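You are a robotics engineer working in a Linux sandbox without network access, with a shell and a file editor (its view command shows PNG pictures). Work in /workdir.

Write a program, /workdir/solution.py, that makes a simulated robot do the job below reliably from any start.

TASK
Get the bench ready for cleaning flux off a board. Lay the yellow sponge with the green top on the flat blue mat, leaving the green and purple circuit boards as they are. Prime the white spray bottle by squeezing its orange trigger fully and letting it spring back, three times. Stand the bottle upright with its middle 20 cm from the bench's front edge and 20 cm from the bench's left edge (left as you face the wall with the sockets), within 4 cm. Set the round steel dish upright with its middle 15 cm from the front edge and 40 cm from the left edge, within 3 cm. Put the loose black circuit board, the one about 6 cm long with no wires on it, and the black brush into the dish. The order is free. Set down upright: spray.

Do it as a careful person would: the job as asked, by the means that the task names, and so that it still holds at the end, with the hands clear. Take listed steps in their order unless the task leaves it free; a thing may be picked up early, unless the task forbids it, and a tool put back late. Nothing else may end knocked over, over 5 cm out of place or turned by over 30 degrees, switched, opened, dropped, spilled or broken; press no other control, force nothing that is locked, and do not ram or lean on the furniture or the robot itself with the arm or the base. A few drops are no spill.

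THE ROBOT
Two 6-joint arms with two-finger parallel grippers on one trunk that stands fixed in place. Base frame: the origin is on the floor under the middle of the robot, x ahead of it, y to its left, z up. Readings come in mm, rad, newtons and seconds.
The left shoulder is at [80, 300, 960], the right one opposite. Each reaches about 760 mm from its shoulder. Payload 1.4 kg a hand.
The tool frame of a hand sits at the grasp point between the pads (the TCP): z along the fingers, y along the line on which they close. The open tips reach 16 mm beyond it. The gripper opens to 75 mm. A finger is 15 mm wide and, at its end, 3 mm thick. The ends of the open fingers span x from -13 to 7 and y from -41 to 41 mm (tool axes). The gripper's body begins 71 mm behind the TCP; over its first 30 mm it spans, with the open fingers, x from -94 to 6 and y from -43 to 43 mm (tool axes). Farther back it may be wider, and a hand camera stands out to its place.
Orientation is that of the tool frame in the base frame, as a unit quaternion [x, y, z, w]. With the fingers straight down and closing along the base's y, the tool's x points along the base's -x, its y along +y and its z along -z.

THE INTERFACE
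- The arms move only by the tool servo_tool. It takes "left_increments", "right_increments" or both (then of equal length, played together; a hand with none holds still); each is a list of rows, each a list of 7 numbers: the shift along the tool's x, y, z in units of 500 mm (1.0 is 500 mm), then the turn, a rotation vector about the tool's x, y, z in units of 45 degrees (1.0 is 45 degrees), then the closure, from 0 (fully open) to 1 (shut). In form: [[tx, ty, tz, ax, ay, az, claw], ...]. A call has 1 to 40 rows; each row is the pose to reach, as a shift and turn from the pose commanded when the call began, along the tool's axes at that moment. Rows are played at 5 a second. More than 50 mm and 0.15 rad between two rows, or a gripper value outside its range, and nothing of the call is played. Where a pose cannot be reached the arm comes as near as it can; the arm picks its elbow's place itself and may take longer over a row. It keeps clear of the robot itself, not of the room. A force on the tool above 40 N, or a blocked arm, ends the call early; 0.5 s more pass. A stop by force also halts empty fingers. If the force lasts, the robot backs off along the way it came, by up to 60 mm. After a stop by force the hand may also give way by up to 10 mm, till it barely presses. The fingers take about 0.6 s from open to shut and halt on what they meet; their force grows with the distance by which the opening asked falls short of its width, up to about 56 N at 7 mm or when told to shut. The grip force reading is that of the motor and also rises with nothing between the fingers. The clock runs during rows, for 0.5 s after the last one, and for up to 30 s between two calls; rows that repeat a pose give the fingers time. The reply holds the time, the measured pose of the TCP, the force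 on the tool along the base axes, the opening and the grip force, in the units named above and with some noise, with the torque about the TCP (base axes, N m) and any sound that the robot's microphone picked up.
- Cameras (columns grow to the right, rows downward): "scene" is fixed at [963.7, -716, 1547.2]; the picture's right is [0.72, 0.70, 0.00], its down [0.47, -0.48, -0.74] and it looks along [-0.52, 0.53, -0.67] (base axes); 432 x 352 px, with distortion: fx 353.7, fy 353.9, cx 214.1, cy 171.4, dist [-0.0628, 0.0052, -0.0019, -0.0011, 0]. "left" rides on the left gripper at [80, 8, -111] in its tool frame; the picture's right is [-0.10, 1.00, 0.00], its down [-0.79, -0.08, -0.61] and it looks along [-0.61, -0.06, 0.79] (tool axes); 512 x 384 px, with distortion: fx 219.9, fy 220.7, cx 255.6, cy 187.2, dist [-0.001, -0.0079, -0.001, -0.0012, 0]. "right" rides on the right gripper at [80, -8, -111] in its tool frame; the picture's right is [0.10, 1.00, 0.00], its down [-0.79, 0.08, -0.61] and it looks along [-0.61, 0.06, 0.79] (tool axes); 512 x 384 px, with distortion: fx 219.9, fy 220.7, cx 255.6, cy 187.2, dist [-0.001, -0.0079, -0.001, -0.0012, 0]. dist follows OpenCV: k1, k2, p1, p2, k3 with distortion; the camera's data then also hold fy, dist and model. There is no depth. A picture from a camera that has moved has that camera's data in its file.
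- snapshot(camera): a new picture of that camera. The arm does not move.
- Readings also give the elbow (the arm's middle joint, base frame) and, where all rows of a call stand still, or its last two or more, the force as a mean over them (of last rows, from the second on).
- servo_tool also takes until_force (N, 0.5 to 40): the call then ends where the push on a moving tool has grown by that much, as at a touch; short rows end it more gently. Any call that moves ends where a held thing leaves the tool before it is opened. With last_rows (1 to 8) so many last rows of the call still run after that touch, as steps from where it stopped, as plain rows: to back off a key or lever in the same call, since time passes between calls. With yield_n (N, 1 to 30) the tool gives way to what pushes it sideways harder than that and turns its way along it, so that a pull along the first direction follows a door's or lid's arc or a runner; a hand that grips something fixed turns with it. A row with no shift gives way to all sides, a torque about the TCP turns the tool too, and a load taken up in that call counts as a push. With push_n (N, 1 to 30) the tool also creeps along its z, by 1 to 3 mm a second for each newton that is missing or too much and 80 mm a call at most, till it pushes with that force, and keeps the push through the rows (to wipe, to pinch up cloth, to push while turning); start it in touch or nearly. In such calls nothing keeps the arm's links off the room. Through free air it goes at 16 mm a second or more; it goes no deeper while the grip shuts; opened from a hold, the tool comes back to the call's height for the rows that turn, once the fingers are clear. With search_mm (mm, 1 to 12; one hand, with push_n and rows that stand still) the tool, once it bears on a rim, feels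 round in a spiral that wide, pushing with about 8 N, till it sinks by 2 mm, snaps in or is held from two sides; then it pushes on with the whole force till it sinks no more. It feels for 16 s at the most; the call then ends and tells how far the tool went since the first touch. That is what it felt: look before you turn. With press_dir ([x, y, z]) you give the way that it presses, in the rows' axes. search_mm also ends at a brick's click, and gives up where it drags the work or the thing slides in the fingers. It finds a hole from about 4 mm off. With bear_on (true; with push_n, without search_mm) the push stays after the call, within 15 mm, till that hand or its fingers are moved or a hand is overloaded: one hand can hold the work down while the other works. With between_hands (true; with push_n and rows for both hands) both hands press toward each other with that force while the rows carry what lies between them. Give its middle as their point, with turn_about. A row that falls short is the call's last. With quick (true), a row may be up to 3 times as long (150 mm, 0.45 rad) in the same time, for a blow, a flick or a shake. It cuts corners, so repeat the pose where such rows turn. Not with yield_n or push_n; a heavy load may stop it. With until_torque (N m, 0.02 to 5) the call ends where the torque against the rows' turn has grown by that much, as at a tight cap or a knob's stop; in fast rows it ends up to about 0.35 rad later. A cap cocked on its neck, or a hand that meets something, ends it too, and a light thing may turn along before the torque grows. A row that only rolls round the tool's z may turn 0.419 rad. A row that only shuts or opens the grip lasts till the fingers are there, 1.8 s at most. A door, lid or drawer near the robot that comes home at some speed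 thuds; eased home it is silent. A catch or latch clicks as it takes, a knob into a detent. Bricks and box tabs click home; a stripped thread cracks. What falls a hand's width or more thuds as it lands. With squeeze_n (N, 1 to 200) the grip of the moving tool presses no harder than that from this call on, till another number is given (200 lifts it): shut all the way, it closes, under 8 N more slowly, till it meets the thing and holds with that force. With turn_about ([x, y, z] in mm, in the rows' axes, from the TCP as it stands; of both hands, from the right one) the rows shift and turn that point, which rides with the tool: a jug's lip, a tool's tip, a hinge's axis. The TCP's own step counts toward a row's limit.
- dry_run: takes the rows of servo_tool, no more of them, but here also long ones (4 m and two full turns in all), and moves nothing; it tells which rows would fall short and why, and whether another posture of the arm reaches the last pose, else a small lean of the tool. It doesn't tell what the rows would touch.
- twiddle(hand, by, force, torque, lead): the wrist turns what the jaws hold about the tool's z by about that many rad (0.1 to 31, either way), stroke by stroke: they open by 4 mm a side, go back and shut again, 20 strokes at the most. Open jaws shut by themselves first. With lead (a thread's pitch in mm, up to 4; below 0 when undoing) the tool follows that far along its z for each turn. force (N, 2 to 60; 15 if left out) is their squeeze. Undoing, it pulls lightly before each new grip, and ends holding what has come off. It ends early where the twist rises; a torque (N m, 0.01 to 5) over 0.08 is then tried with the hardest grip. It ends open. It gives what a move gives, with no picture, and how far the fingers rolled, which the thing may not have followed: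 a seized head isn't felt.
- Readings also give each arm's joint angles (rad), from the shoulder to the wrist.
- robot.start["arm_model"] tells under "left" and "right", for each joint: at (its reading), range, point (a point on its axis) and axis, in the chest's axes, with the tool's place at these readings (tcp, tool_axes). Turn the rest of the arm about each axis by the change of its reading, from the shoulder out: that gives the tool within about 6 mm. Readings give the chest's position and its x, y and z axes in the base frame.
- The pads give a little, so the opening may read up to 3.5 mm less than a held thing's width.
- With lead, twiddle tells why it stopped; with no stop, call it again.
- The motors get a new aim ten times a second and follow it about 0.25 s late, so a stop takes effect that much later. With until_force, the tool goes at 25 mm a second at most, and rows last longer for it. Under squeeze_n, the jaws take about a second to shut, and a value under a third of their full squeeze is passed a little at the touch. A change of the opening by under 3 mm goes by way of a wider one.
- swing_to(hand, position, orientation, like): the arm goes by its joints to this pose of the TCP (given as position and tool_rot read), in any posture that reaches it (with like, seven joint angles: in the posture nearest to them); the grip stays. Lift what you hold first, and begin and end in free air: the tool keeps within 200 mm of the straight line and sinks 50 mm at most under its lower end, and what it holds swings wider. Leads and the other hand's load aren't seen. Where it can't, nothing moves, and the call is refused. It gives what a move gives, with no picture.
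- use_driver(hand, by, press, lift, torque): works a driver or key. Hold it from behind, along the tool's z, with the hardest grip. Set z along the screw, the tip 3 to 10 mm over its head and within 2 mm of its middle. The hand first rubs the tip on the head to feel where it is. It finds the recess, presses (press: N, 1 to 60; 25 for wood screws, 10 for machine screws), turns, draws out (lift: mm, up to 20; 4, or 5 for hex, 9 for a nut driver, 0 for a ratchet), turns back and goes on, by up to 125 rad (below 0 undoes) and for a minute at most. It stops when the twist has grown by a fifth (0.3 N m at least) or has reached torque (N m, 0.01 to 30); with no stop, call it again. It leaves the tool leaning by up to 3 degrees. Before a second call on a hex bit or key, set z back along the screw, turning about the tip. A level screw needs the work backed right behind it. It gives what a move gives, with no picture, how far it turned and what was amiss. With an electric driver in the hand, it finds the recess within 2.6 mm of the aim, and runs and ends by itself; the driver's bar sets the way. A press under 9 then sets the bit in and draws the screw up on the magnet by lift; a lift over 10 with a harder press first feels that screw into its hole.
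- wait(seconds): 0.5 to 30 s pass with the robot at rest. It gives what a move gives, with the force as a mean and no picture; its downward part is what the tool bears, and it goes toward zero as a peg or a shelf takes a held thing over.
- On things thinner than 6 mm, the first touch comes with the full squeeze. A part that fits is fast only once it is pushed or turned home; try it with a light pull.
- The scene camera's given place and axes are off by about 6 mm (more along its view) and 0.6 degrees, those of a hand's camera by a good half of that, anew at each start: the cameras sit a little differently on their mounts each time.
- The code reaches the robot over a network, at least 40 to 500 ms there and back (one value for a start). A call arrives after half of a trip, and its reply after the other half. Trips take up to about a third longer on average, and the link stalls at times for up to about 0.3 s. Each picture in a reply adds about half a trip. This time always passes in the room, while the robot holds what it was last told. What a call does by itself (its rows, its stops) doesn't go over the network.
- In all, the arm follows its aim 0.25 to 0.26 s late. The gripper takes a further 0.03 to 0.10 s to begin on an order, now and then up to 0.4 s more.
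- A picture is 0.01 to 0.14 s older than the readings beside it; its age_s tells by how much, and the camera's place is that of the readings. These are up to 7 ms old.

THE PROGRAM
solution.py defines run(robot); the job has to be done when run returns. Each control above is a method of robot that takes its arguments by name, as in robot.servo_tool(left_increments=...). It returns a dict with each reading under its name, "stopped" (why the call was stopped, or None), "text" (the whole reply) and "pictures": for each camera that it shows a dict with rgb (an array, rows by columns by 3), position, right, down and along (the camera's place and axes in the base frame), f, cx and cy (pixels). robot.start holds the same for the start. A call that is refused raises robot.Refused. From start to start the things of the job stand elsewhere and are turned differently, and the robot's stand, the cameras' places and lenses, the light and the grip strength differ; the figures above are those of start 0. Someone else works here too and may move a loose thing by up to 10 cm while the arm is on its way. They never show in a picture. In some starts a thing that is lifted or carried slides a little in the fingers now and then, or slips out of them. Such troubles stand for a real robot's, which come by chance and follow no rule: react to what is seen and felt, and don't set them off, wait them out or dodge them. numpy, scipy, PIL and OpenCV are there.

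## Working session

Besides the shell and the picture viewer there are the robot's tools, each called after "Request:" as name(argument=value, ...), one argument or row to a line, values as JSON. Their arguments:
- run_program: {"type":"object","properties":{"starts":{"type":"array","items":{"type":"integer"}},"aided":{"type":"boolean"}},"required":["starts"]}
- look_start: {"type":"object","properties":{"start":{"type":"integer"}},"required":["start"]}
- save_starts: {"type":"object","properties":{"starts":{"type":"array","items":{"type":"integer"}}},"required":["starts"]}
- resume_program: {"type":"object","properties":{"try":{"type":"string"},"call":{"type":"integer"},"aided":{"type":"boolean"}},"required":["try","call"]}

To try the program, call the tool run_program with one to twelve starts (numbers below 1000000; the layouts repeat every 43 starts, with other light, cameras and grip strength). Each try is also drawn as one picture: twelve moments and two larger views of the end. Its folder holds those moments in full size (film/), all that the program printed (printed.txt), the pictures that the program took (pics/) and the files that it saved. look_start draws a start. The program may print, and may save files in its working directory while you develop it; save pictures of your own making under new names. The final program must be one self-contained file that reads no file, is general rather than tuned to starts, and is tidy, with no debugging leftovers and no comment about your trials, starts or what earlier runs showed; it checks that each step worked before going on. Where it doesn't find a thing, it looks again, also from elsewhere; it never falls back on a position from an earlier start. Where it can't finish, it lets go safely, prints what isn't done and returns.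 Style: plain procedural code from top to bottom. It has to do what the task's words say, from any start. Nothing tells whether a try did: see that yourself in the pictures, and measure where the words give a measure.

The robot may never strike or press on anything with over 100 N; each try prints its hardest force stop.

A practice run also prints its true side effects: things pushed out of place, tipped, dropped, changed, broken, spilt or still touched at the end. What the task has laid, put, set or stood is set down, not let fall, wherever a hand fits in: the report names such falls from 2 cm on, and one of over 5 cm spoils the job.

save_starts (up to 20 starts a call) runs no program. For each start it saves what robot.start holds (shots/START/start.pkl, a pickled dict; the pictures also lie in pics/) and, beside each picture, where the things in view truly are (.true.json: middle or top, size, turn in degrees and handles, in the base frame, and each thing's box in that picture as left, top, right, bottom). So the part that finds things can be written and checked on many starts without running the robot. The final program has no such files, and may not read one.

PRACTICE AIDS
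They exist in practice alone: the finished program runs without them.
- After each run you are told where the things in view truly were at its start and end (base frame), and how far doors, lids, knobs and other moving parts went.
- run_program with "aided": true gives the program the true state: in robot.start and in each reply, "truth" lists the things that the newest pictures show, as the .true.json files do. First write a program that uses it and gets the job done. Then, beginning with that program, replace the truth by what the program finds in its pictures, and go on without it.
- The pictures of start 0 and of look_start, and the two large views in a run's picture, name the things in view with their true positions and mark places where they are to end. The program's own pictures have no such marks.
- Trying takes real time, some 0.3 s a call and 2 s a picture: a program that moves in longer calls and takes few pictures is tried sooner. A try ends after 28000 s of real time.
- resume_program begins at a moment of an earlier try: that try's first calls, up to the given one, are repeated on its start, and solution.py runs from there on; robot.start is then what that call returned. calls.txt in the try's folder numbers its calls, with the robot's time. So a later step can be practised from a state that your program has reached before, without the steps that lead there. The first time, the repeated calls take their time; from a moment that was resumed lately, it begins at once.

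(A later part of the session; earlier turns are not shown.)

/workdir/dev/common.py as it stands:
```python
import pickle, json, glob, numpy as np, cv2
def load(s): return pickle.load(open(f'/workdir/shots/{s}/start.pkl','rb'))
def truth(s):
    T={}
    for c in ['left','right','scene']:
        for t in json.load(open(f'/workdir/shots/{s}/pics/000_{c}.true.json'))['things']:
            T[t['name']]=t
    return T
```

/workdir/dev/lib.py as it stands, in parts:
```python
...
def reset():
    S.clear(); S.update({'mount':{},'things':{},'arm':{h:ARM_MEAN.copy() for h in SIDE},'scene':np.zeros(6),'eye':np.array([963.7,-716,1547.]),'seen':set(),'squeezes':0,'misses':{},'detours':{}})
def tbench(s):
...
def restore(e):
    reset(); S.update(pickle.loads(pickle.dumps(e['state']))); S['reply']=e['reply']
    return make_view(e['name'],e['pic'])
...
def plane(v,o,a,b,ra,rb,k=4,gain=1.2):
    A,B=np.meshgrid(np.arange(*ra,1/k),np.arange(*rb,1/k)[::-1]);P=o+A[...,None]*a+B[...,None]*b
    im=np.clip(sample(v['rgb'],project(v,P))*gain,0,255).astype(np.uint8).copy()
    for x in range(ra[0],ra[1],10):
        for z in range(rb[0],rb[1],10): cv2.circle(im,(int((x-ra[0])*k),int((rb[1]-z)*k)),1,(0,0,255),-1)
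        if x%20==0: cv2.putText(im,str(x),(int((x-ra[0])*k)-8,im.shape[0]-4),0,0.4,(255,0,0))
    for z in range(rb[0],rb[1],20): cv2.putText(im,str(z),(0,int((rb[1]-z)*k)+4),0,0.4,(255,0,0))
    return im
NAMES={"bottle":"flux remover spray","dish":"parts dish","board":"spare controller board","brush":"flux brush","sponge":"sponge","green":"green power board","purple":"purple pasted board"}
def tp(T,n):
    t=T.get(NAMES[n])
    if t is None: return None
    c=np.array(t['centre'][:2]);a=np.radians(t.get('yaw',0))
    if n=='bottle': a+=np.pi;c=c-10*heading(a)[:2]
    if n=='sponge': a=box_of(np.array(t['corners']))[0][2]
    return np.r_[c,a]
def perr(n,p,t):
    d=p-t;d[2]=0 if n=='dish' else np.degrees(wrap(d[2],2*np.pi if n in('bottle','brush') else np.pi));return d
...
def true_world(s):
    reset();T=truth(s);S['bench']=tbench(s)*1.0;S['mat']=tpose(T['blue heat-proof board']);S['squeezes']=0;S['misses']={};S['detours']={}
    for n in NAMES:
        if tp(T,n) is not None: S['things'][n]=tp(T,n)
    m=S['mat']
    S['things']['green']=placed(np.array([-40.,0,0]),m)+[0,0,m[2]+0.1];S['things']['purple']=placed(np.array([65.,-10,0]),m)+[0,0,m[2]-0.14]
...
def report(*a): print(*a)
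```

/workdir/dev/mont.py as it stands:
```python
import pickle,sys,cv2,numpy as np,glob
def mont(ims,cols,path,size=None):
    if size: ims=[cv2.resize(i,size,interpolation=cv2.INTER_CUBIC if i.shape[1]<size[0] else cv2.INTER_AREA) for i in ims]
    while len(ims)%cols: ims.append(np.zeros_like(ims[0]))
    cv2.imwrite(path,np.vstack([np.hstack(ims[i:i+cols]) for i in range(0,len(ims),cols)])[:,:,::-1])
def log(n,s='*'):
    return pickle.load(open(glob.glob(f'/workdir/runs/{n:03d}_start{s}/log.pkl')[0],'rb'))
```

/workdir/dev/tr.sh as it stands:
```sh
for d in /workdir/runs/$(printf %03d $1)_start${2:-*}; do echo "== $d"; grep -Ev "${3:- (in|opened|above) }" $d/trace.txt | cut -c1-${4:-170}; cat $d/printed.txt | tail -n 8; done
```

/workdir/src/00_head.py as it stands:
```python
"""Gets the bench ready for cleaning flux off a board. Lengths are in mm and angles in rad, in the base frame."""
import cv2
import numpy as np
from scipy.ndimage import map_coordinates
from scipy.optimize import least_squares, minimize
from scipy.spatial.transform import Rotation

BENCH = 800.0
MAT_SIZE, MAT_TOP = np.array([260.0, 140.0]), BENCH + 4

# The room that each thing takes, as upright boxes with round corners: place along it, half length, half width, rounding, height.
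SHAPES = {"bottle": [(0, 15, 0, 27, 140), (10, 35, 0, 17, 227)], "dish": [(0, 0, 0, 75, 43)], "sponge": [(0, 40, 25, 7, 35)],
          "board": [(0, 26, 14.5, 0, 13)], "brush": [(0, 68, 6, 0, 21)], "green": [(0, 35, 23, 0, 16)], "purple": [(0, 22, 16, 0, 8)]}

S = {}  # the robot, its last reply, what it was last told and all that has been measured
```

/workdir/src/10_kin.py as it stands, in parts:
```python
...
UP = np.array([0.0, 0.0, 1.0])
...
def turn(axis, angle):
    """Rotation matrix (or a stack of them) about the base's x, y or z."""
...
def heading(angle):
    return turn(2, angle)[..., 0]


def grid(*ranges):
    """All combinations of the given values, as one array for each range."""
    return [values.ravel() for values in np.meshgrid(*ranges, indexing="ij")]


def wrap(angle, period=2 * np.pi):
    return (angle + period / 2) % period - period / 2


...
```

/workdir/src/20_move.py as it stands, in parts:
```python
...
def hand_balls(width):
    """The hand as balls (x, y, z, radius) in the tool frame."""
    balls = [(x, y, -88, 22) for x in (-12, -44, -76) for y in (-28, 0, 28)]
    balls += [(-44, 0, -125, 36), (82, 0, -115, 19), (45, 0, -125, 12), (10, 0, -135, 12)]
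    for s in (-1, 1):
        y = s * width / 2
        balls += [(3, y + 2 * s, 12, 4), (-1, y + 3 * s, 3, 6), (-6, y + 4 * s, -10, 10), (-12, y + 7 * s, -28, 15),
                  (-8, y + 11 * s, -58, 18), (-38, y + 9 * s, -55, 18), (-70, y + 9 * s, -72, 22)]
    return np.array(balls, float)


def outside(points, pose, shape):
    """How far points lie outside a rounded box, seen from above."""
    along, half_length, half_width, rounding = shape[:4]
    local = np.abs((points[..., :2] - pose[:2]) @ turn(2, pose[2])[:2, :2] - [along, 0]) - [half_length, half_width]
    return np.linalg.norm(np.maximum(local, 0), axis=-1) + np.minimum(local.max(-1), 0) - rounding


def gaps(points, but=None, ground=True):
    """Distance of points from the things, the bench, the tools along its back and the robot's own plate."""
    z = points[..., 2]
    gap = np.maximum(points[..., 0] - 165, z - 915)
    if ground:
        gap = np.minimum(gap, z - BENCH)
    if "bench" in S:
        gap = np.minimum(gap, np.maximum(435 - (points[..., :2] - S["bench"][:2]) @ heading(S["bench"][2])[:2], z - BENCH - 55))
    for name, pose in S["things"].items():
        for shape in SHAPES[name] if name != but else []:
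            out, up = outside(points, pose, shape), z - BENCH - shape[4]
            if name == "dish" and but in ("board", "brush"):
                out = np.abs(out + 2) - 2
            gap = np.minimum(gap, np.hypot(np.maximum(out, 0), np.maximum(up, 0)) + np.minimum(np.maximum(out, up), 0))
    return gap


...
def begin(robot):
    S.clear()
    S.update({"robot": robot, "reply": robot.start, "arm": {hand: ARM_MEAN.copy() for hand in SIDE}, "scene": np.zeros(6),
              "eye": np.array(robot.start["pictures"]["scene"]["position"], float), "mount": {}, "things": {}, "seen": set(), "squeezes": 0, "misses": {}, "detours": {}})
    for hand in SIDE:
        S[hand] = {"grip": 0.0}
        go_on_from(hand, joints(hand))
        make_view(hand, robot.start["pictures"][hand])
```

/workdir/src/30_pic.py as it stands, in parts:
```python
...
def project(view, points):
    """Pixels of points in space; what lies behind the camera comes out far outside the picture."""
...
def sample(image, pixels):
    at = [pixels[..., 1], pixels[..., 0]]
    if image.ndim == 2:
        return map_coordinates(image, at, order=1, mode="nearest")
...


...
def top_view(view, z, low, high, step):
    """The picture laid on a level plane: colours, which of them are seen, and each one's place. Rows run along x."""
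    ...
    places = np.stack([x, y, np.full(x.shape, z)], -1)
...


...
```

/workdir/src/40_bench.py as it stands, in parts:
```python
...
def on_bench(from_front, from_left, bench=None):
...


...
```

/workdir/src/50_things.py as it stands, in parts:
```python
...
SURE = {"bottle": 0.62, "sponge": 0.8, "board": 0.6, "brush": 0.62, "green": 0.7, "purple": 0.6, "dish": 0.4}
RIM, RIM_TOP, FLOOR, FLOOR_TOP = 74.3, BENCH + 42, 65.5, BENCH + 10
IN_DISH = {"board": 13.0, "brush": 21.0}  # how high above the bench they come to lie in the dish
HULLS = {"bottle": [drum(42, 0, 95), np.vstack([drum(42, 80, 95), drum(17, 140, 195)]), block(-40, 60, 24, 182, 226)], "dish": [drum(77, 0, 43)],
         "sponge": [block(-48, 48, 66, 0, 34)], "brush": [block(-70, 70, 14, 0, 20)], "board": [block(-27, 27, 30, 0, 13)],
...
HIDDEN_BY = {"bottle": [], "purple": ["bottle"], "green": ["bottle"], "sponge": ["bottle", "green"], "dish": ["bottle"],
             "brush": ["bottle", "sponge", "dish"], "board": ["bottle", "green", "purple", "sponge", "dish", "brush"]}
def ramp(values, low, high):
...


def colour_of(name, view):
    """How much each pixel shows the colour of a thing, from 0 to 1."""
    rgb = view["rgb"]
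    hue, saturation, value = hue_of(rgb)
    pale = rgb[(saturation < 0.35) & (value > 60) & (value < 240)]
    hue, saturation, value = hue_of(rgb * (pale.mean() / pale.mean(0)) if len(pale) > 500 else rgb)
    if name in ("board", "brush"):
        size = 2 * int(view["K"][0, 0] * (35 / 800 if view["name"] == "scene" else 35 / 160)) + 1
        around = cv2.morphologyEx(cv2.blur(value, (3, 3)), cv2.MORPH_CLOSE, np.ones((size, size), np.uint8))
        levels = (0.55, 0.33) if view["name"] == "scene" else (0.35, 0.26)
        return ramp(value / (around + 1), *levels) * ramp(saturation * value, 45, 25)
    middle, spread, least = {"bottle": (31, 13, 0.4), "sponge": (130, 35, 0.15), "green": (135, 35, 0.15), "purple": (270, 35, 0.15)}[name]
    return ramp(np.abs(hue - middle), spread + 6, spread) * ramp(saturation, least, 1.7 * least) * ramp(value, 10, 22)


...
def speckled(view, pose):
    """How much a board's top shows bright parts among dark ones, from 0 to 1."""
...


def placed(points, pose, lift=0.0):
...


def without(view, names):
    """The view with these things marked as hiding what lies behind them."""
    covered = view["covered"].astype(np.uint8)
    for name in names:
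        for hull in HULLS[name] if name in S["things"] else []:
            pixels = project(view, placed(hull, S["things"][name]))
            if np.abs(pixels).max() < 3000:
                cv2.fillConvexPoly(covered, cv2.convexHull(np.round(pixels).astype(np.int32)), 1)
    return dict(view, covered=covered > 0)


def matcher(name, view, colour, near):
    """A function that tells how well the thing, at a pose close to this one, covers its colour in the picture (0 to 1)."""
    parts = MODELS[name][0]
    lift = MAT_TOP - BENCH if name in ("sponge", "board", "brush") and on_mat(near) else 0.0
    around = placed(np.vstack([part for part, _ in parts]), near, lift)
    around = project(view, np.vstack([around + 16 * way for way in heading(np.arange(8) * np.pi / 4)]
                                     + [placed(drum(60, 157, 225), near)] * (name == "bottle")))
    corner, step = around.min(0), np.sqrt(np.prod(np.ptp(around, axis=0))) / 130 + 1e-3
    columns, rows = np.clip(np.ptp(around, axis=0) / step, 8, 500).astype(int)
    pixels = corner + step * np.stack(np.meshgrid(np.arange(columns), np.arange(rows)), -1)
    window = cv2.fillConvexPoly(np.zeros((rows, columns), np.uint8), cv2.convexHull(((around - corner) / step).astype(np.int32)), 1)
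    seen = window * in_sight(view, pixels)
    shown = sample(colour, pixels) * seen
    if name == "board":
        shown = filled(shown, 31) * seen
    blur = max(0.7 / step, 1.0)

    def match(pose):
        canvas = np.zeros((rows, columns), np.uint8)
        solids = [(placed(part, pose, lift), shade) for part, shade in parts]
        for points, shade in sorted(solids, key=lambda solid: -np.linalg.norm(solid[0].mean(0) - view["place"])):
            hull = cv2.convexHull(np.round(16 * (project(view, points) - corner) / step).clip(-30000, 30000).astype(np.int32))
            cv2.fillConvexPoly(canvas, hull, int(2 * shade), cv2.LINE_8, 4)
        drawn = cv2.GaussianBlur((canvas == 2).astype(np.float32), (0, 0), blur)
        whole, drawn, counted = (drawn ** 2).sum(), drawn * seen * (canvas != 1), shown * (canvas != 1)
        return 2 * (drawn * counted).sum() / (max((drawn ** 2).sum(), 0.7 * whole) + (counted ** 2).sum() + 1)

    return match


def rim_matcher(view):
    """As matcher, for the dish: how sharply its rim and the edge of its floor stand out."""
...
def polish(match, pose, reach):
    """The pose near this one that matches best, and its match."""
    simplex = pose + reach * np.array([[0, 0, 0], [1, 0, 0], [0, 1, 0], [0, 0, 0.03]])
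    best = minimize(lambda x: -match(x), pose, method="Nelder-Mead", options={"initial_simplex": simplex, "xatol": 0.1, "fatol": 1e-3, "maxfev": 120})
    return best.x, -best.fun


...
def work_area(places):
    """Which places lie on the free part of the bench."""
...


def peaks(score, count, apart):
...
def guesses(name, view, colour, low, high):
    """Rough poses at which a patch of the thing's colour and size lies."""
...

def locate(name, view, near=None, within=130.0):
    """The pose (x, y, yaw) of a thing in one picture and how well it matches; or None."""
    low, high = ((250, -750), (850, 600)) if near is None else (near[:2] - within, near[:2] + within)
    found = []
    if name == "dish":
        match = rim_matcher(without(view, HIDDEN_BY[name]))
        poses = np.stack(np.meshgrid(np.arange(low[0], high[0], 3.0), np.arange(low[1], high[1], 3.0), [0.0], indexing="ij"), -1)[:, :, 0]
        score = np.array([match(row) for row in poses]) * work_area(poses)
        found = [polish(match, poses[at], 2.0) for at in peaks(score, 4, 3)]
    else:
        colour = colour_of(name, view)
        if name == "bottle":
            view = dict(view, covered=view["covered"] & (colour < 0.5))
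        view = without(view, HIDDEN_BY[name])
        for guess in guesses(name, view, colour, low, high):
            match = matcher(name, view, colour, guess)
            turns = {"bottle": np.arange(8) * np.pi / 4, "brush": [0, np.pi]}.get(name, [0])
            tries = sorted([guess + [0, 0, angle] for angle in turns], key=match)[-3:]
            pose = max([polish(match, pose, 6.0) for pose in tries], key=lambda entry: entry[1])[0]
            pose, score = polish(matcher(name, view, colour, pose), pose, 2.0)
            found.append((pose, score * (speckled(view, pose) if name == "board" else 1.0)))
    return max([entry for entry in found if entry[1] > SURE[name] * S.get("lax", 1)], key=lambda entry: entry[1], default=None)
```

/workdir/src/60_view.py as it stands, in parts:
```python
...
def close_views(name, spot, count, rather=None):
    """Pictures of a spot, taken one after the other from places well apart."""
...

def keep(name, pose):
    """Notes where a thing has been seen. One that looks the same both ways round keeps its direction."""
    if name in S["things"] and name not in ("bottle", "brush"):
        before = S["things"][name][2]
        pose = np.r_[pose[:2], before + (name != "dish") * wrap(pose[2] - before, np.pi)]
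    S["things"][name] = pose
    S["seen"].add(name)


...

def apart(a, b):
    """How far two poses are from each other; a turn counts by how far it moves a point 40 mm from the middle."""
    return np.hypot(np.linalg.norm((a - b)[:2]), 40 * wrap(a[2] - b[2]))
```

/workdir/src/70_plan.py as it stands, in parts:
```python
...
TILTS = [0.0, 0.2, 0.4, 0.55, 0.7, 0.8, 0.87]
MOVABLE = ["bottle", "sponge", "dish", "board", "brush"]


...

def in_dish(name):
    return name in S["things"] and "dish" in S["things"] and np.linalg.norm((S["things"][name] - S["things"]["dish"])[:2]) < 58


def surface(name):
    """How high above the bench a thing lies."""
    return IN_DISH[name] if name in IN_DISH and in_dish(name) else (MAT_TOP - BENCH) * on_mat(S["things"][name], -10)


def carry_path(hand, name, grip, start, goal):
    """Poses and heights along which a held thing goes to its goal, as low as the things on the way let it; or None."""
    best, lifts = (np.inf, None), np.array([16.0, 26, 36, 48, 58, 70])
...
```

View /workdir/start0/pics/000_scene.png

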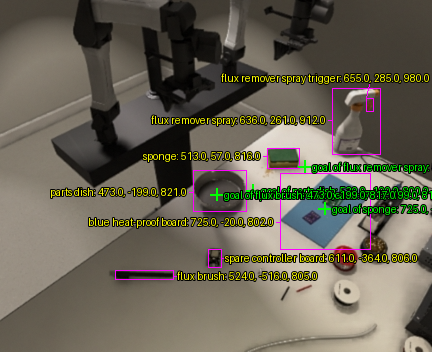

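```bash
cd /workdir; ls runs/011_start0 | head -20; cat runs/011_start0/printed.txt | tail -20; sh dev/tr.sh 11 0 ' (in|opened|above) ' 200 | head -70; python3 -c "
import sys;sys.path.insert(0,'dev')
from common import truth
import json
for k,v in truth(0).items(): print(k, {a:b for a,b in v.items() if a not in ('name','box','corners')})
" | cut -c1-420
```

```text
calls.txt
film
film.png
joints.txt
log.pkl
pics
printed.txt
solution.py
state.pkl
trace.txt
== /workdir/runs/011_start0
105 calibration left 474 0.28 0.82
105 calibration right 398 0.22 0.83
105 check bottle [-2.  2.] z912 t0 | dish [ 2. -1.] z821 t0 | board [-3.  2.] z806 t0 | brush [-4.  2.] z805 t7 | sponge [-6.  4.] z816 tNone
105 move sponge left 19 [507.2  60.8   0.8] [700.9  94.2   0.2] 5.68 0.87
122 hover sponge [ 2.3 -4.   0. ]
134 grip 51.00 4.50 [ 1.9 -0.3 -1.8]
141 carried True 47.90 [ 1.  -1.   1.5]
147 down [ 5.2 -1.8 -9.6] [ 2.8 -1.6  4.2]
162 check bottle [-2.  3.] z912 t0 | dish [ 2. -0.] z821 t0 | board [-3.  2.] z806 t0 | brush [-3.  2.] z805 t7 | sponge [-5.  2.] z820 tNone
162 move bottle left 14 [628.1 256.3   1. ] [571.4  97.6   1. ] 0.48 1.30
175 hover bottle [ 6.9 -5.9  0.2]
186 grip 32.00 56.30 [-0.2  0.6 -0.6]
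196 carried True 32.00 [0. 0. 0.]
206 down [  7.8  -3.7 -10.1] [-0.7  0.3  1.9]
217 check bottle [-2.  3.] z912 t0 | dish [ 2. -1.] z821 t0 | board [-3.  2.] z806 t0 | brush [-3.  2.] z805 t7 | sponge [-4.  4.] z820 tNone
217 prime 0.00 left
231 hover bottle [-0.8 -1.  -0.1]
242 trigger 49.30 20.30 [20.] [-1.1 -1.8 -1.4]
243 trigger 54.90 7.30 [11.4]
248 trigger 48.30 21.90 [20.] [ 0.3  0.7 -1.9]
250 trigger 58.30 9.40 [3.9]
255 trigger 47.60 21.30 [20.] [-0.   0.5 -2.8]
257 trigger 55.70 6.90 [8.4]
273 check bottle [-2.  2.] z912 t0 | dish [ 2. -1.] z821 t0 | board [-3.  2.] z806 t0 | brush [-4.  2.] z805 t7 | sponge [-4.  3.] z820 tNone
273 move dish left 85 [ 475.2 -200.2   -0. ] [524.8 -98.3   0. ] 0.01 0.30
290 hover dish [-3.4 -1.7  0. ]
301 grip 3.60 55.70 [ 3.3 -3.6 -1.3]
310 carried True 2.40 [ 1.1 -1.9  4.9]
320 down [ 0.1 -2.3  7.6] [-8.2  4.1  5.6]
338 check bottle [-2.  2.] z912 t0 | dish [-6.  5.] z821 t0 | board [-3.  2.] z806 t0 | brush [-3.  3.] z805 t7 | sponge [-5.  3.] z820 tNone
338 move dish left 85 [503.2 -98.3   0. ] [524.8 -98.3   0. ] 0.00 0.30
354 hover dish [ 3.7 -6.9  0. ]
368 grip 5.20 55.70 [ 3.3 -1.4  1.4]
376 carried True 5.10 [-0.6  0.1 -2. ]
386 down [ 2.8 -2.6 -4.7] [-0.2 -1.1  2.6]
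404 check bottle [-3.  3.] z912 t0 | dish [-4.  4.] z821 t0 | board [-3.  2.] z806 t0 | brush [-3.  3.] z805 t7 | sponge [-5.  4.] z820 tNone
404 move board right 255 [ 608.5 -362.1    2.2] [506.8 -67.6   3.5] 0.85 0.55
413 hover board [-2.7  1.4  0. ]
426 grip 28.40 26.30 [-0.  -0.2 -3. ]
440 carried True 28.40 [-0.4  0.4 -0.8]
450 down [  4.6   1.7 -11.1] [-0.6  0.3  3.7]
472 check bottle [-2.  3.] z912 t0 | dish [-4.  3.] z821 t0 | board unseen | board [-11.  -2.] z820 t0 | brush [-3.  2.] z805 t7 | sponge [-4.  4.] z820 tNone
472 move brush right 135 [ 520.8 -513.5    4. ] [517.  -98.    3.5] 0.47 0.40
478 hover brush [ 0.6 -2.9 -0. ]
491 grip 9.00 34.10 [ 0.2  1.3 -2.6]
503 carried True 8.90 [-0.5 -0.1  0.5]
508 down [ 1.4  0.4 -0.3] [1.4 0.8 4.2]
531 check bottle [-2.  3.] z912 t0 | dish [-4.  3.] z821 t0 | board unseen | board [-11.  -2.] z820 t0 | brush unseen | brush [-4.  3.] z837 t19 | sponge [-4.  4.] z820 tNone
sponge {'centre': [513.0, 57.0, 816.0], 'top_z': 832.0}
blue heat-proof board {'centre': [725.0, -20.0, 802.0], 'size': [260.0, 140.0, 4.0], 'yaw': -90.0, 'tilt': 0, 'foot_top_z': [800.0, 804.0]}
flux remover spray {'centre': [636.0, 261.0, 912.0], 'size': [99.0, 52.0, 225.0], 'yaw': -128.0, 'tilt': 0, 'foot_top_z': [800.0, 1025.0]}
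flux remover spray trigger {'centre': [655.0, 285.0, 980.0], 'handles': [[659.0, 290.0, 975.0]], 'moves': 'turns', 'axis': [-0.79, 0.61, 0.0], 'pivot': [653.0, 281.0, 1003.0], 'now': -0.0, 'shut_open': [0.0, 20.0]}
bench left corner {'top': [550.0, 70.0, 800.0], 'size': [400.0, 280.0], 'yaw': -90.0}
parts dish {'centre': [473.0, -199.0, 821.0], 'size': [150.0, 146.0, 42.0], 'yaw': 140.0, 'tilt': 0, 'foot_top_z': [800.0, 842.0]}
spare controller board {'centre': [611.0, -364.0, 806.0], 'size': [52.0, 29.0, 13.0], 'yaw': -51.0, 'tilt': 0, 'foot_top_z': [800.0, 813.0]}
flux brush {'centre': [524.0, -516.0, 805.0], 'size': [136.0, 12.0, 18.0], 'yaw': -134.0, 'tilt': 7, 'foot_top_z': [788.0, 822.0]}
```

View /workdir/runs/011_start0/film.png

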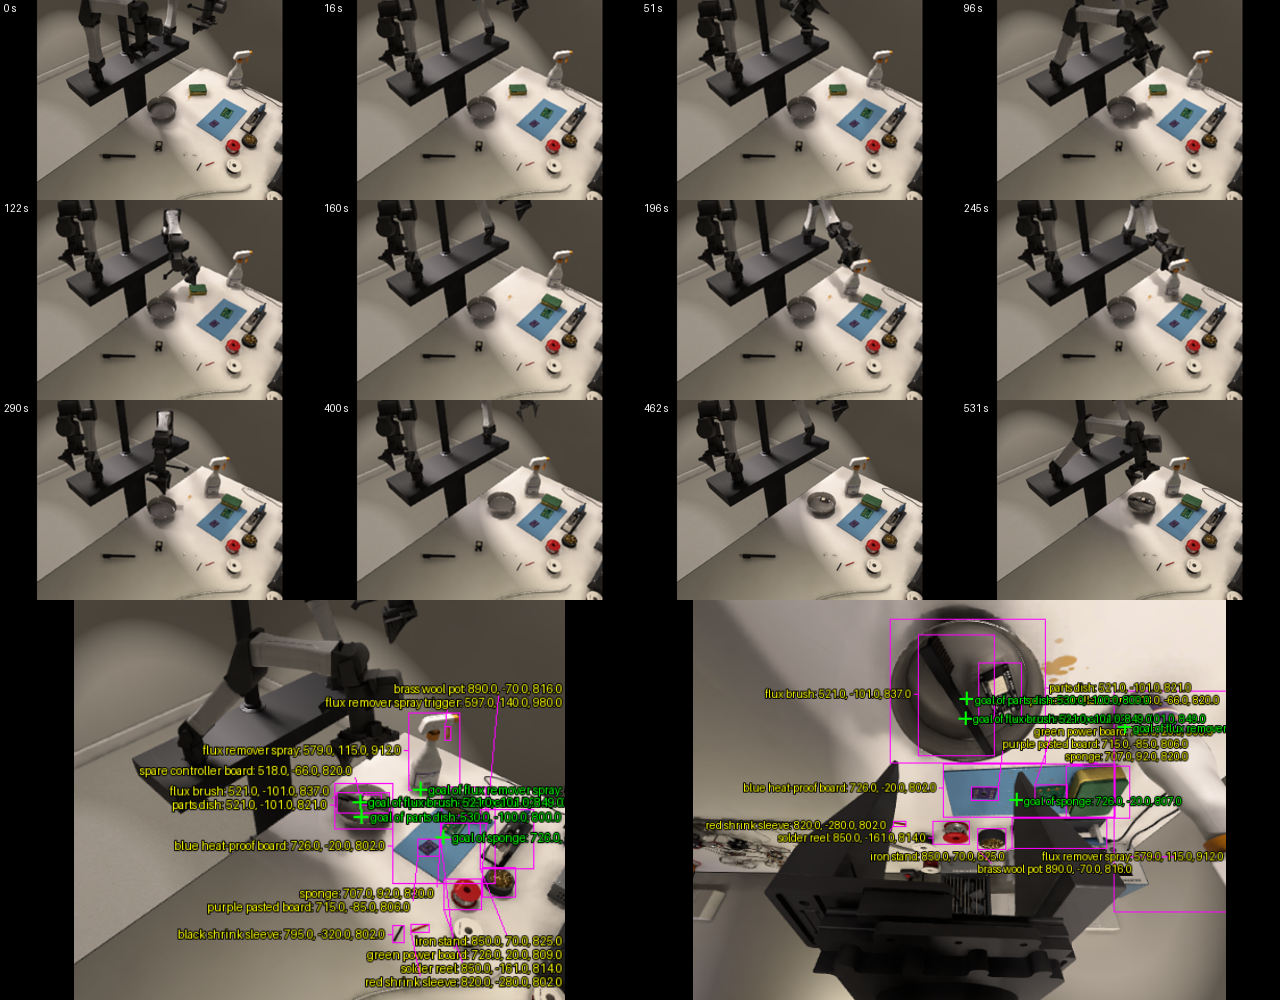

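```bash
cd /workdir/dev; cat > v1.py <<'E'
from lib import *
ims=[]
for s in (0,12,2,17):
    L=log(11,s)
    for i,e in enumerate(L):
        if e['tag'] in('inside','left brush','held brush','held board') and e['name']!='scene':
            v=restore(e);T={t['name']:t for t in e['truth']}
            b=T.get(NAMES['brush']);d=T.get(NAMES['dish'])
            if d is None: continue
            if e['tag']=='inside' and (b is None or b['centre'][2]<815): continue
            print(s,i,e['tag'],e['name'],b and (b['centre'],b['yaw'],b['tilt']),d['centre'])
            c=np.r_[S['things']['dish'][:2],BENCH+30]
            ims.append(plane(v,c,np.array([0,-1.,0]),np.array([1.,0,0]),(-100,100),(-100,100),k=1.6,gain=1.4))
ims=ims[:16]
while len(ims)%4: ims.append(0*ims[0])
cv2.imwrite('a.png',np.vstack([np.hstack(ims[i:i+4]) for i in range(0,len(ims),4)])[...,::-1])
E
python3 v1.py
```

```text
0 44 held board right ([524.0, -516.0, 805.0], -134.0, 7) [521.0, -101.0, 821.0]
0 50 held brush right ([520.0, -101.0, 865.0], -160.0, 6) [521.0, -101.0, 821.0]
0 51 left brush right ([521.0, -101.0, 837.0], -158.0, 19) [521.0, -101.0, 821.0]
0 53 inside right ([521.0, -101.0, 837.0], -158.0, 19) [521.0, -101.0, 821.0]
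0 54 inside right ([521.0, -101.0, 837.0], -158.0, 19) [521.0, -101.0, 821.0]
12 61 held board right ([457.0, -428.0, 805.0], -134.0, 7) [482.0, 10.0, 821.0]
12 67 held brush right ([482.0, 10.0, 862.0], -140.0, 7) [482.0, 10.0, 821.0]
12 68 left brush right ([482.0, 10.0, 838.0], -140.0, 7) [482.0, 10.0, 821.0]
2 63 held board right ([498.0, -402.0, 805.0], 15.0, 7) [470.0, -100.0, 821.0]
```

View /workdir/dev/a.png

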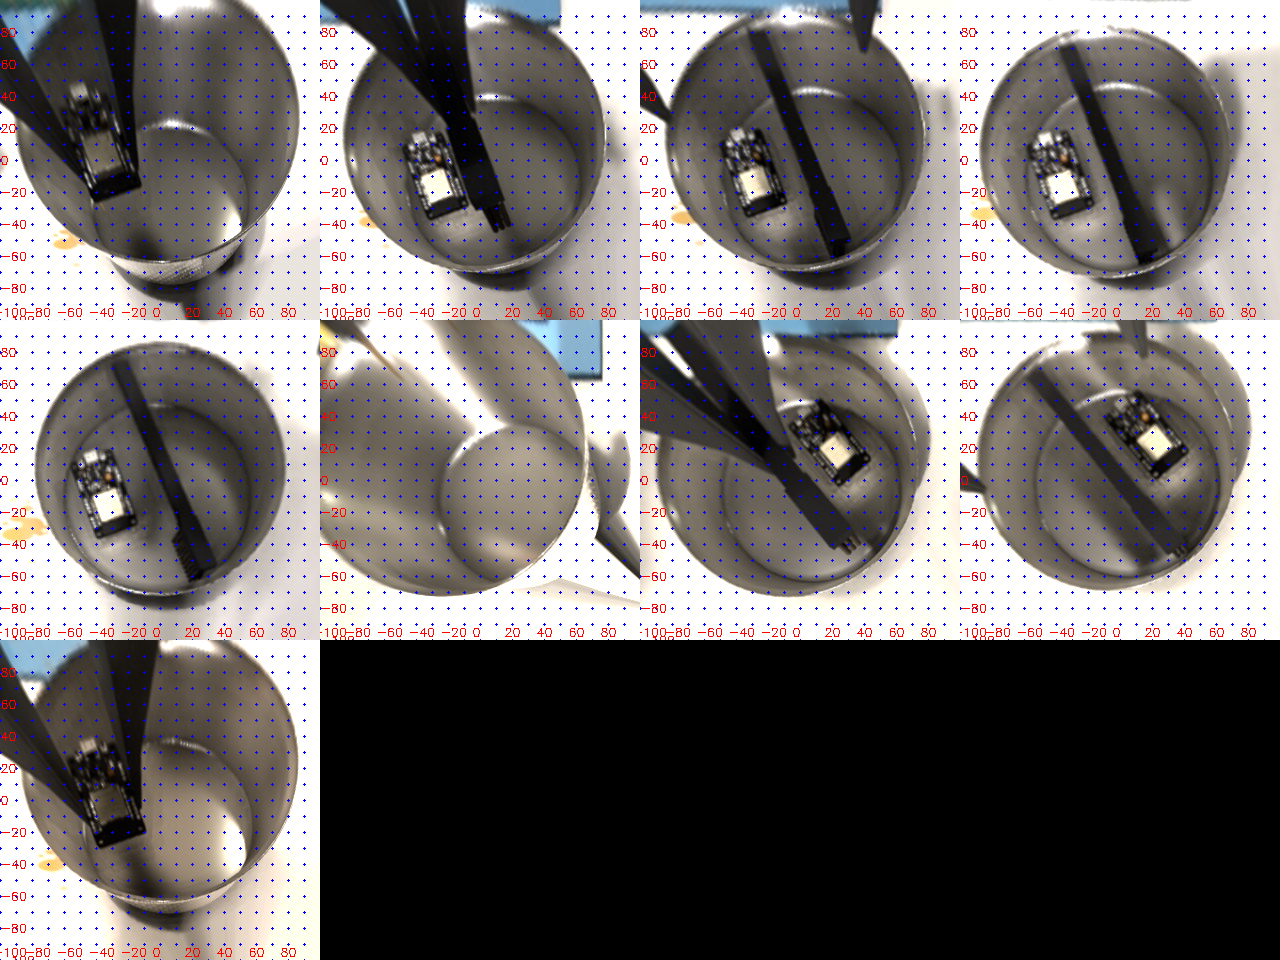

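```bash
cd /workdir; cp -r src /tmp/src_v1; python3 - <<'E'
import re
def sub(f,a,b,n=1):
    s=open(f).read(); assert s.count(a)>=1,(f,a); open(f,'w').write(s.replace(a,b) if n==0 else s.replace(a,b,n))
f='src/00_head.py'
sub(f,'''
S = {}''','''IN_DISH = {"board": 13.0, "brush": 31.0}  # how high above the bench they come to lie in the dish

S = {}''')
f='src/20_move.py'
sub(f,'''        balls += [(3, y + 2 * s, 12, 4), (-1, y + 3 * s, 3, 6), (-6, y + 4 * s, -10, 10), (-12, y + 7 * s, -28, 15),
                  (-8, y + 11 * s, -58, 18), (-38, y + 9 * s, -55, 18), (-70, y + 9 * s, -72, 22)]''',
'''        balls += [(3, y + 2 * s, 12, 4), (-4, y + 2 * s, 12, 4), (1, y + 3 * s, 2, 5), (-13, y + 3 * s, 2, 5),
                  (-2, y + 3 * s, -11, 8), (-22, y + 3 * s, -12, 8), (-6, y + 7 * s, -30, 12), (-36, y + 7 * s, -29, 12),
                  (-8, y + 11 * s, -58, 18), (-38, y + 9 * s, -55, 18), (-58, y + 9 * s, -45, 13), (-76, y + 9 * s, -62, 20)]''')
sub(f,'''def gaps(points, but=None, ground=True):
    """Distance of points from the things, the bench, the tools along its back and the robot's own plate."""''',
'''def in_dish(name):
    things = S["things"]
    return name in IN_DISH and name in things and "dish" in things and np.linalg.norm((things[name] - things["dish"])[:2]) < 58


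def contents():
    return [name for name in IN_DISH if in_dish(name)]


def gaps(points, but=None, ground=True):
    """Distance of points from the things, the bench, the tools along its back and the robot's own plate."""''')
sub(f,'''        gap = np.minimum(gap, np.maximum(435 - (points[..., :2] - S["bench"][:2]) @ heading(S["bench"][2])[:2], z - BENCH - 55))
    for name, pose in S["things"].items():
        for shape in SHAPES[name] if name != but else []:
            out, up = outside(points, pose, shape), z - BENCH - shape[4]
            if name == "dish" and but in ("board", "brush"):''','''        back = (points[..., :2] - S["bench"][:2]) @ heading(S["bench"][2])[:2]
        gap = np.minimum(gap, np.maximum(435 - back, z - BENCH - 55))
        if "bottle" not in S["seen"]:  # it may stand anywhere
            gap = np.minimum(gap, np.maximum(30 - back, z - BENCH - 227))
    for name, pose in S["things"].items():
        for shape in SHAPES[name] if name != but and not (but == "dish" and in_dish(name)) else []:
            out, up = outside(points, pose, shape), z - BENCH - shape[4] - (IN_DISH[name] if in_dish(name) else 0)
            if name == "dish" and but in IN_DISH:''')
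sub(f,'''              "eye": np.array(robot.start["pictures"]["scene"]["position"], float), "mount": {}, "things": {}, "seen": set(), "squeezes": 0, "misses": {}, "detours": {}})''',
'''              "eye": np.array(robot.start["pictures"]["scene"]["position"], float), "mount": {}, "things": {}, "seen": set(),
              "seen close": set(), "empty": [], "squeezes": 0, "misses": [], "detours": {}, "urgent": None})''')

f='src/50_things.py'
sub(f,'''IN_DISH = {"board": 13.0, "brush": 21.0}  # how high above the bench they come to lie in the dish
''','')
sub(f,'''def colour_of(name, view):''','''def colour_of(name, view, shaded=False):''')
sub(f,'''if view["name"] == "scene" else (0.35, 0.26)''','''if view["name"] == "scene" or shaded else (0.35, 0.26)''')
sub(f,'''            pixels = project(view, placed(hull, S["things"][name]))''','''            pixels = project(view, placed(hull, S["things"][name], IN_DISH[name] if in_dish(name) else 0.0))''')
sub(f,'''    """A function that tells how well the thing, at a pose close to this one, covers its colour in the picture (0 to 1)."""''',
'''    """A function that tells how well the thing covers its colour in the picture (0 to 1), at a pose close to this one.

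    A fourth number in the pose lifts the thing.
    """''')
sub(f,'''placed(part, pose, lift), shade) for''','''placed(part, pose, lift + pose[3:].sum()), shade) for''')
sub(f,'''    simplex = pose + reach * np.array([[0, 0, 0], [1, 0, 0], [0, 1, 0], [0, 0, 0.03]])
    best = minimize(lambda x: -match(x), pose, method="Nelder-Mead", options={"initial_simplex": simplex, "xatol": 0.1, "fatol": 1e-3, "maxfev": 120})''',
'''    simplex = np.vstack([pose, pose + reach * np.diag([1, 1, 0.03, 1][:len(pose)])])
    options = {"initial_simplex": simplex, "xatol": 0.1, "fatol": 1e-3, "maxfev": 40 * len(pose)}
    best = minimize(lambda x: -match(x), pose, method="Nelder-Mead", options=options)''')
s=open(f).read()
i=s.index('def locate(')
s=s[:i]+'''def prepared(name, view, lift=0.0):
    """The view without what hides the thing, and the thing's colour in it. With a lift, the thing lies that high in the dish."""
    colour = colour_of(name, view, lift > 0)
    if name == "bottle":
        view = dict(view, covered=view["covered"] & (colour < 0.5))
    view = without(view, [other for other in HIDDEN_BY[name] if not (lift and other == "dish")])
    return dict(view, place=view["place"] - lift * UP), colour


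def locate(name, view, near=None, within=130.0, lift=0.0):
    """The poses (x, y, yaw) at which one picture shows a thing, each with how well it matches, the best first."""
    low, high = ((250, -750), (850, 600)) if near is None else (near[:2] - within, near[:2] + within)
    found = []
    if name == "dish":
        match = rim_matcher(without(view, HIDDEN_BY[name]))
        poses = np.stack(np.meshgrid(np.arange(low[0], high[0], 3.0), np.arange(low[1], high[1], 3.0), [0.0], indexing="ij"), -1)[:, :, 0]
        score = np.array([match(row) for row in poses]) * work_area(poses)
        found = [polish(match, poses[at], 2.0) for at in peaks(score, 4, 3)]
    else:
        view, colour = prepared(name, view, lift)
        for guess in guesses(name, view, colour, low, high):
            match = matcher(name, view, colour, guess)
            turns = {"bottle": np.arange(8) * np.pi / 4, "brush": [0, np.pi]}.get(name, [0])
            tries = sorted([guess + [0, 0, angle] for angle in turns], key=match)[-3:]
            pose = max([polish(match, pose, 6.0) for pose in tries], key=lambda entry: entry[1])[0]
            pose, score = polish(matcher(name, view, colour, pose), pose, 2.0)
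            found.append((pose, score * (speckled(view, pose) if name == "board" else 1.0)))
    return sorted([entry for entry in found if entry[1] > SURE[name]], key=lambda entry: -entry[1])


def fit_bottle(views, pose, across):
    """The bottle's pose from several views at once, and its match in the last, which alone sets its place across the hand."""
    matches = [matcher("bottle", *prepared("bottle", view), pose) for view in views]
    start = np.r_[pose, 0]

    def together(x):
        return np.mean([match(x) for match in matches]) - np.sum(((x - start) / [70, 70, 3, 50]) ** 2)

    fitted = polish(together, polish(together, start, 6.0)[0], 3.0)[0]
    best = max([fitted + step * np.r_[across, 0] for step in np.arange(-12, 12.1, 0.5)], key=matches[-1])
    return best[:3], matches[-1](best)
'''
open(f,'w').write(s)

f='src/60_view.py'
s=open(f).read()
i=s.index('def keep(')
s=s[:i]+'''def apart(a, b):
    """How far two poses are from each other; a turn counts by how far it moves a point 40 mm from the middle."""
    return np.hypot(np.linalg.norm((a - b)[:2]), 40 * wrap(a[2] - b[2]))


def note(name, pose):
    """Notes where a thing is now. What lies in the dish goes with it."""
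    for other in contents() if name == "dish" else []:
        S["things"][other] = S["things"][other] + (pose - S["things"][name]) * [1, 1, 0]
    S["things"][name] = pose
    S["seen close"].discard(name)


def keep(name, pose, view):
    """Notes a sighting. One from afar does not replace one from close by that it bears out."""
    S["seen"].add(name)
    before = S["things"].get(name)
    if view["name"] == "scene" and name in S["seen close"] and np.linalg.norm((pose - before)[:2]) < 12:
        return
    if before is not None and name not in ("bottle", "brush"):  # the others look the same both ways round
        pose = np.r_[pose[:2], before[2] + (name != "dish") * wrap(pose[2] - before[2], np.pi)]
    note(name, pose)
    if view["name"] != "scene" and name != "dish":
        S["seen close"].add(name)


def spot_in(name, view, anywhere=False):
    """Looks for a thing in a picture, first where it was last seen. Tells whether it is there."""
    if name in MOVABLE:
        areas = [(S["things"][name], 130)] if name in S["things"] else []
        areas += [(None, 0)] * anywhere
    else:
        areas = [(S["mat"], 110)]
    empty = [pose for other, pose in S["empty"] if other == name and view["name"] == "scene"]
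    for near, within in areas:
        for pose, _ in locate(name, view, near, within):
            if all(np.linalg.norm((pose - other)[:2]) > 15 for other in empty):
                keep(name, pose, view)
                return True
    return False


def search(name):
    """Looks for a thing with the hands' cameras: where it was last seen, then all along the bench. Tells whether it is found."""
    spots = [(S["things"][name], 2)] if name in S["things"] else []
    if name in MOVABLE:
        spots += [(on_bench(back, right), 1) for back in (130, 300) for right in range(-100, 1000, 200)]
    else:
        spots += [(S["mat"], 2)]
    return any(spot_in(name, view, True) for spot, count in spots for view in close_views(name, spot, count))


def look_into_dish():
    """Looks in the dish for the brush and the board, unless they have been seen elsewhere."""
    for view in close_views("dish", S["things"]["dish"], 3):
        for name in [name for name in ("brush", "board") if name not in S["seen"]]:
            for pose, _ in locate(name, view, S["things"]["dish"], 50, IN_DISH[name])[:1]:
                keep(name, pose, view)
        if S["seen"] >= set(IN_DISH):
            break

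'''
open(f,'w').write(s)
sub('src/00_head.py','IN_DISH = {','MOVABLE = ["bottle", "sponge", "dish", "board", "brush"]\nIN_DISH = {')
sub('src/70_plan.py','MOVABLE = ["bottle", "sponge", "dish", "board", "brush"]\n','')
sub('dev/lib.py',"'misses':{},'detours':{}})","'misses':[],'detours':{},'seen close':set(),'empty':[],'urgent':None})")
sub('dev/lib.py',"S['misses']={};","S['misses']=[];S['seen']=set(NAMES);")
E
cd dev; cat > v2.py <<'E'
from lib import *
SURE.update({k:0.2 for k in SURE})
for s in (0,12,2,17,7,24):
    L=log(11,s)
    for i,e in enumerate(L):
        if e['tag'] in('inside','left brush','held brush','held board','left board') and e['name']!='scene':
            v=restore(e);T={t['name']:t for t in e['truth']}
            if tp(T,'dish') is None: continue
            t=time.time();f=locate('dish',v,S['things']['dish'])
            out=f"{s} {i} {e['tag']:10s} dish "+" ".join(f"{(p-tp(T,'dish'))[:2].round()}{sc:.2f}" for p,sc in f[:2])
            if not e['tag'].startswith('held'):
              for n in('brush','board'):
                f=locate(n,v,S['things']['dish'],50,IN_DISH[n]);tt=tp(T,n)
                inside=tt is not None and np.linalg.norm((tt-tp(T,'dish'))[:2])<60
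                out+=f" | {n} {inside} "+" ".join(f"{perr(n,p,tt).round() if inside else ''}{sc:.2f}" for p,sc in f[:1])
                if f and f[0][1]>0.6: S['things'][n]=f[0][0]
            print(out,f"{time.time()-t:.1f}s")
E
python3 v2.py
```

```text
0 44 held board dish [-4.  3.]0.52 [117. -19.]0.32 0.3s
0 45 left board dish [-4.  2.]0.62 [103.  80.]0.37 | brush False 0.82 | board True [-15.  11. -53.]0.85 1.6s
0 47 inside     dish [-4.  2.]0.66 [-4.  2.]0.66 | brush False 0.63 | board True [-50. -46. -36.]0.86 1.7s
0 48 inside     dish [-4.  3.]0.72 [-4.  3.]0.72 | brush False 0.64 | board True [-12.   6.  83.]0.75 1.6s
0 50 held brush dish [-2.  2.]0.60 [-2.  2.]0.60 0.3s
0 51 left brush dish [-1.  2.]0.61 [-4.  2.]0.59 | brush True [-2. -0. -0.]0.72 | board True [-61. -41.  62.]0.90 1.7s
0 53 inside     dish [-3.  2.]0.63 [-3.  2.]0.63 | brush True [-3. -3. -3.]0.67 | board True [-12.   9. -86.]0.73 1.7s
0 54 inside     dish [-4.  3.]0.72 [-4.  3.]0.72 | brush True [-54. -26. 122.]0.58 | board True [-12.   4.  83.]0.70 1.6s
12 61 held board dish [-3.  0.]0.56 [-3.  0.]0.56 0.4s
12 62 left board dish [-1. -0.]0.53 [116.  62.]0.38 | brush False 0.77 | board True [  0. -19.  69.]0.73 1.4s
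12 64 inside     dish [0. 1.]0.67 [0. 1.]0.67 | brush False 0.61 | board True  1.7s
12 65 inside     dish [-2.  0.]0.62 [-2.  0.]0.62 | brush False 0.70 | board True [ -7. -15.  68.]0.61 2.1s
12 67 held brush dish [-1.  2.]0.63 [1. 3.]0.58 0.4s
12 68 left brush dish [3. 3.]0.62 [3. 3.]0.62 | brush True [ -6. -56. -70.]0.60 | board True [  4.  -7. -83.]0.67 1.9s
2 63 held board dish [-2.  2.]0.58 [-12.   8.]0.28 0.5s
2 64 left board dish [-4.  1.]0.63 [-2.  1.]0.58 | brush False 0.77 | board True [-14.  12. -78.]0.84 1.7s
```

```bash
cd /workdir/dev; cat > v3.py <<'E'
from lib import *
ims=[]
for s,ii in ((0,(47,53,54)),(12,(64,65,68)),(2,(64,))):
    L=log(11,s)
    for i in ii:
        e=L[i];v=restore(e)
        c=np.r_[S['things']['dish'][:2],BENCH+20]
        f=lambda v:plane(v,c,np.array([0,-1.,0]),np.array([1.,0,0]),(-90,90),(-90,90),k=1.0,gain=1.0)
        val=v['rgb'].max(2)
        rgb,seen,pl=top_view(v,BENCH+20,c[:2]-55,c[:2]+55,1.0)
        ins=np.linalg.norm((pl-c)[...,:2],axis=-1)<55
        print(s,i,np.percentile(rgb.max(2)[ins],[1,5,10,25,50,75,95,99]).round())
        ims.append(np.vstack([f(v)]+[f(dict(v,rgb=255*np.dstack([colour_of('board',v,sh)]*3))) for sh in (False,True)]))
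cv2.imwrite('a.png',np.hstack(ims)[...,::-1])
E
python3 v3.py
```

```text
0 47 [ 25.  38.  51.  65.  76.  88. 133. 228.]
0 53 [ 13.  15.  18.  48.  66.  81. 132. 218.]
0 54 [ 12.  15.  19.  39.  57.  75. 130. 216.]
12 64 [ 24.  41.  47.  57.  71.  85. 119. 201.]
12 65 [ 27.  49.  63.  79.  97. 109. 137. 232.]
12 68 [  9.  26.  28.  41.  60.  82. 117. 197.]
2 64 [  8.  25.  46.  69.  96. 113. 129. 149.]
```

View /workdir/dev/a.png

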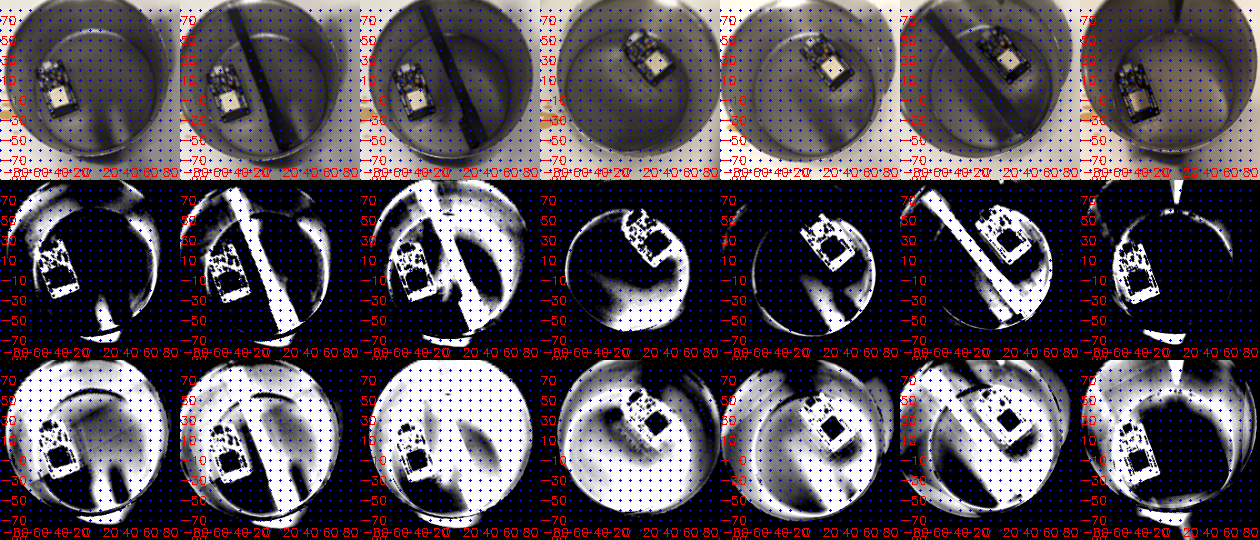

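```bash
cd /workdir; python3 - <<'E'
def sub(f,a,b,n=1):
    s=open(f).read(); assert s.count(a)>=1,(f,a); open(f,'w').write(s.replace(a,b) if n==0 else s.replace(a,b,n))
f='src/50_things.py'
sub(f,'def colour_of(name, view, shaded=False):','def colour_of(name, view):')
sub(f,' or shaded else',' else')
s=open(f).read()
i=s.index('def prepared(');j=s.index('def locate(')
s=s[:i]+'''def prepared(name, view):
    """The view without what hides the thing, and the thing's colour in it."""
    colour = colour_of(name, view)
    if name == "bottle":
        view = dict(view, covered=view["covered"] & (colour < 0.5))
    return without(view, HIDDEN_BY[name]), colour


'''+s[j:]
s=s.replace('within=130.0, lift=0.0)','within=130.0)').replace('prepared(name, view, lift)','prepared(name, view)')
s+='''

def locate_in_dish(name, view):
    """The best pose for the board (a patch of fine detail) or the brush (a dark bar) in the dish, and its match."""
    middle = S["things"]["dish"][:2]
    rgb, seen, _ = top_view(view, BENCH + IN_DISH[name] + 9, middle - 90, middle + 90, 1.0)
    gray = np.log(rgb.mean(2) + 10).astype(np.float32)
    x, y, yaw = grid(np.arange(-48, 49, 3.0), np.arange(-48, 49, 3.0), np.arange(36) * np.pi / 36)
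    poses = np.c_[x, y, yaw][np.hypot(x, y) < (48 if name == "board" else 25)]

    def under(image, along, across):
        points = np.c_[along, across] @ np.swapaxes(turn(2, poses[:, 2])[:, :2, :2], 1, 2) + poses[:, None, :2] + 90
        return sample(image * seen, points[..., ::-1])

    if name == "board":
        detail = ramp(np.sqrt(np.abs(cv2.cornerMinEigenVal(gray, 5))), 0.015, 0.05)
        score = under(detail, *grid(np.linspace(-24, 24, 9), np.linspace(-13, 13, 6))).mean(1)
    else:
        along = np.linspace(-48, 48, 25)
        one, bar, other = [under(gray, along, 0 * along + across) for across in (-10, 0, 10)]
        score = (ramp(np.minimum(one, other) - bar, 0.08, 0.3) * (bar > 0)).mean(1)
    return poses[score.argmax()] + np.r_[middle, 0], score.max()
'''
open(f,'w').write(s)
sub('src/60_view.py','''            for pose, _ in locate(name, view, S["things"]["dish"], 50, IN_DISH[name])[:1]:
                keep(name, pose, view)''','''            pose, score = locate_in_dish(name, view)
            report("in dish", name, score)  # debug
            if score > 0.5:
                keep(name, pose, view)''')
E
cd dev; cat > v2.py <<'E'
from lib import *
for s in (0,12,2,17,7,24):
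    L=log(11,s)
    for i,e in enumerate(L):
        if e['tag'] in('inside','left brush','left board','left dish') and e['name']!='scene':
            v=restore(e);T={t['name']:t for t in e['truth']}
            if tp(T,'dish') is None: continue
            t=time.time();spot_in('dish',v)
            out=f"{s} {i} {e['tag']:10s}"
            for n in('brush','board'):
                p,sc=locate_in_dish(n,v);tt=tp(T,n)
                inside=tt is not None and np.linalg.norm((tt-tp(T,'dish'))[:2])<60
                out+=f" | {n} {inside} {perr('board',p,tt).round() if inside else ''}{sc:.2f}"
            print(out,f"{time.time()-t:.1f}s")
E
python3 v2.py
```

```text
0 37 left dish  | brush False 0.08 | board False 0.27 0.8s
0 41 left dish  | brush False 0.08 | board False 0.26 0.5s
0 45 left board | brush False 0.45 | board True [-1.  3. -5.]0.95 0.5s
0 47 inside     | brush False 0.46 | board True [-4.  0.  5.]0.92 0.5s
0 48 inside     | brush False 0.34 | board True [-7.  4.  0.]0.97 0.5s
0 51 left brush | brush True [-22. -10.  -2.]1.00 | board True [2. 3. 0.]0.97 0.5s
0 53 inside     | brush True [-21. -10.  -2.]1.00 | board True [-3. -0.  0.]0.92 0.6s
0 54 inside     | brush True [ 2.  3. -2.]1.00 | board True [-4.  1.  5.]0.95 0.5s
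12 58 left dish  | brush False 0.16 | board False 0.21 0.5s
12 62 left board | brush False 0.45 | board True [ 5.  5. -5.]0.87 0.5s
12 64 inside     | brush False 0.42 | board True [6. 3. 5.]0.89 0.5s
12 65 inside     | brush False 0.33 | board True [4. 2. 0.]0.88 0.6s
12 68 left brush | brush True [6. 6. 0.]1.00 | board True [ 2.  1. 10.]0.94 0.5s
2 58 left dish  | brush False 0.08 | board False 0.26 0.5s
2 64 left board | brush False 0.46 | board True [-3.  0.  5.]0.98 0.5s
```

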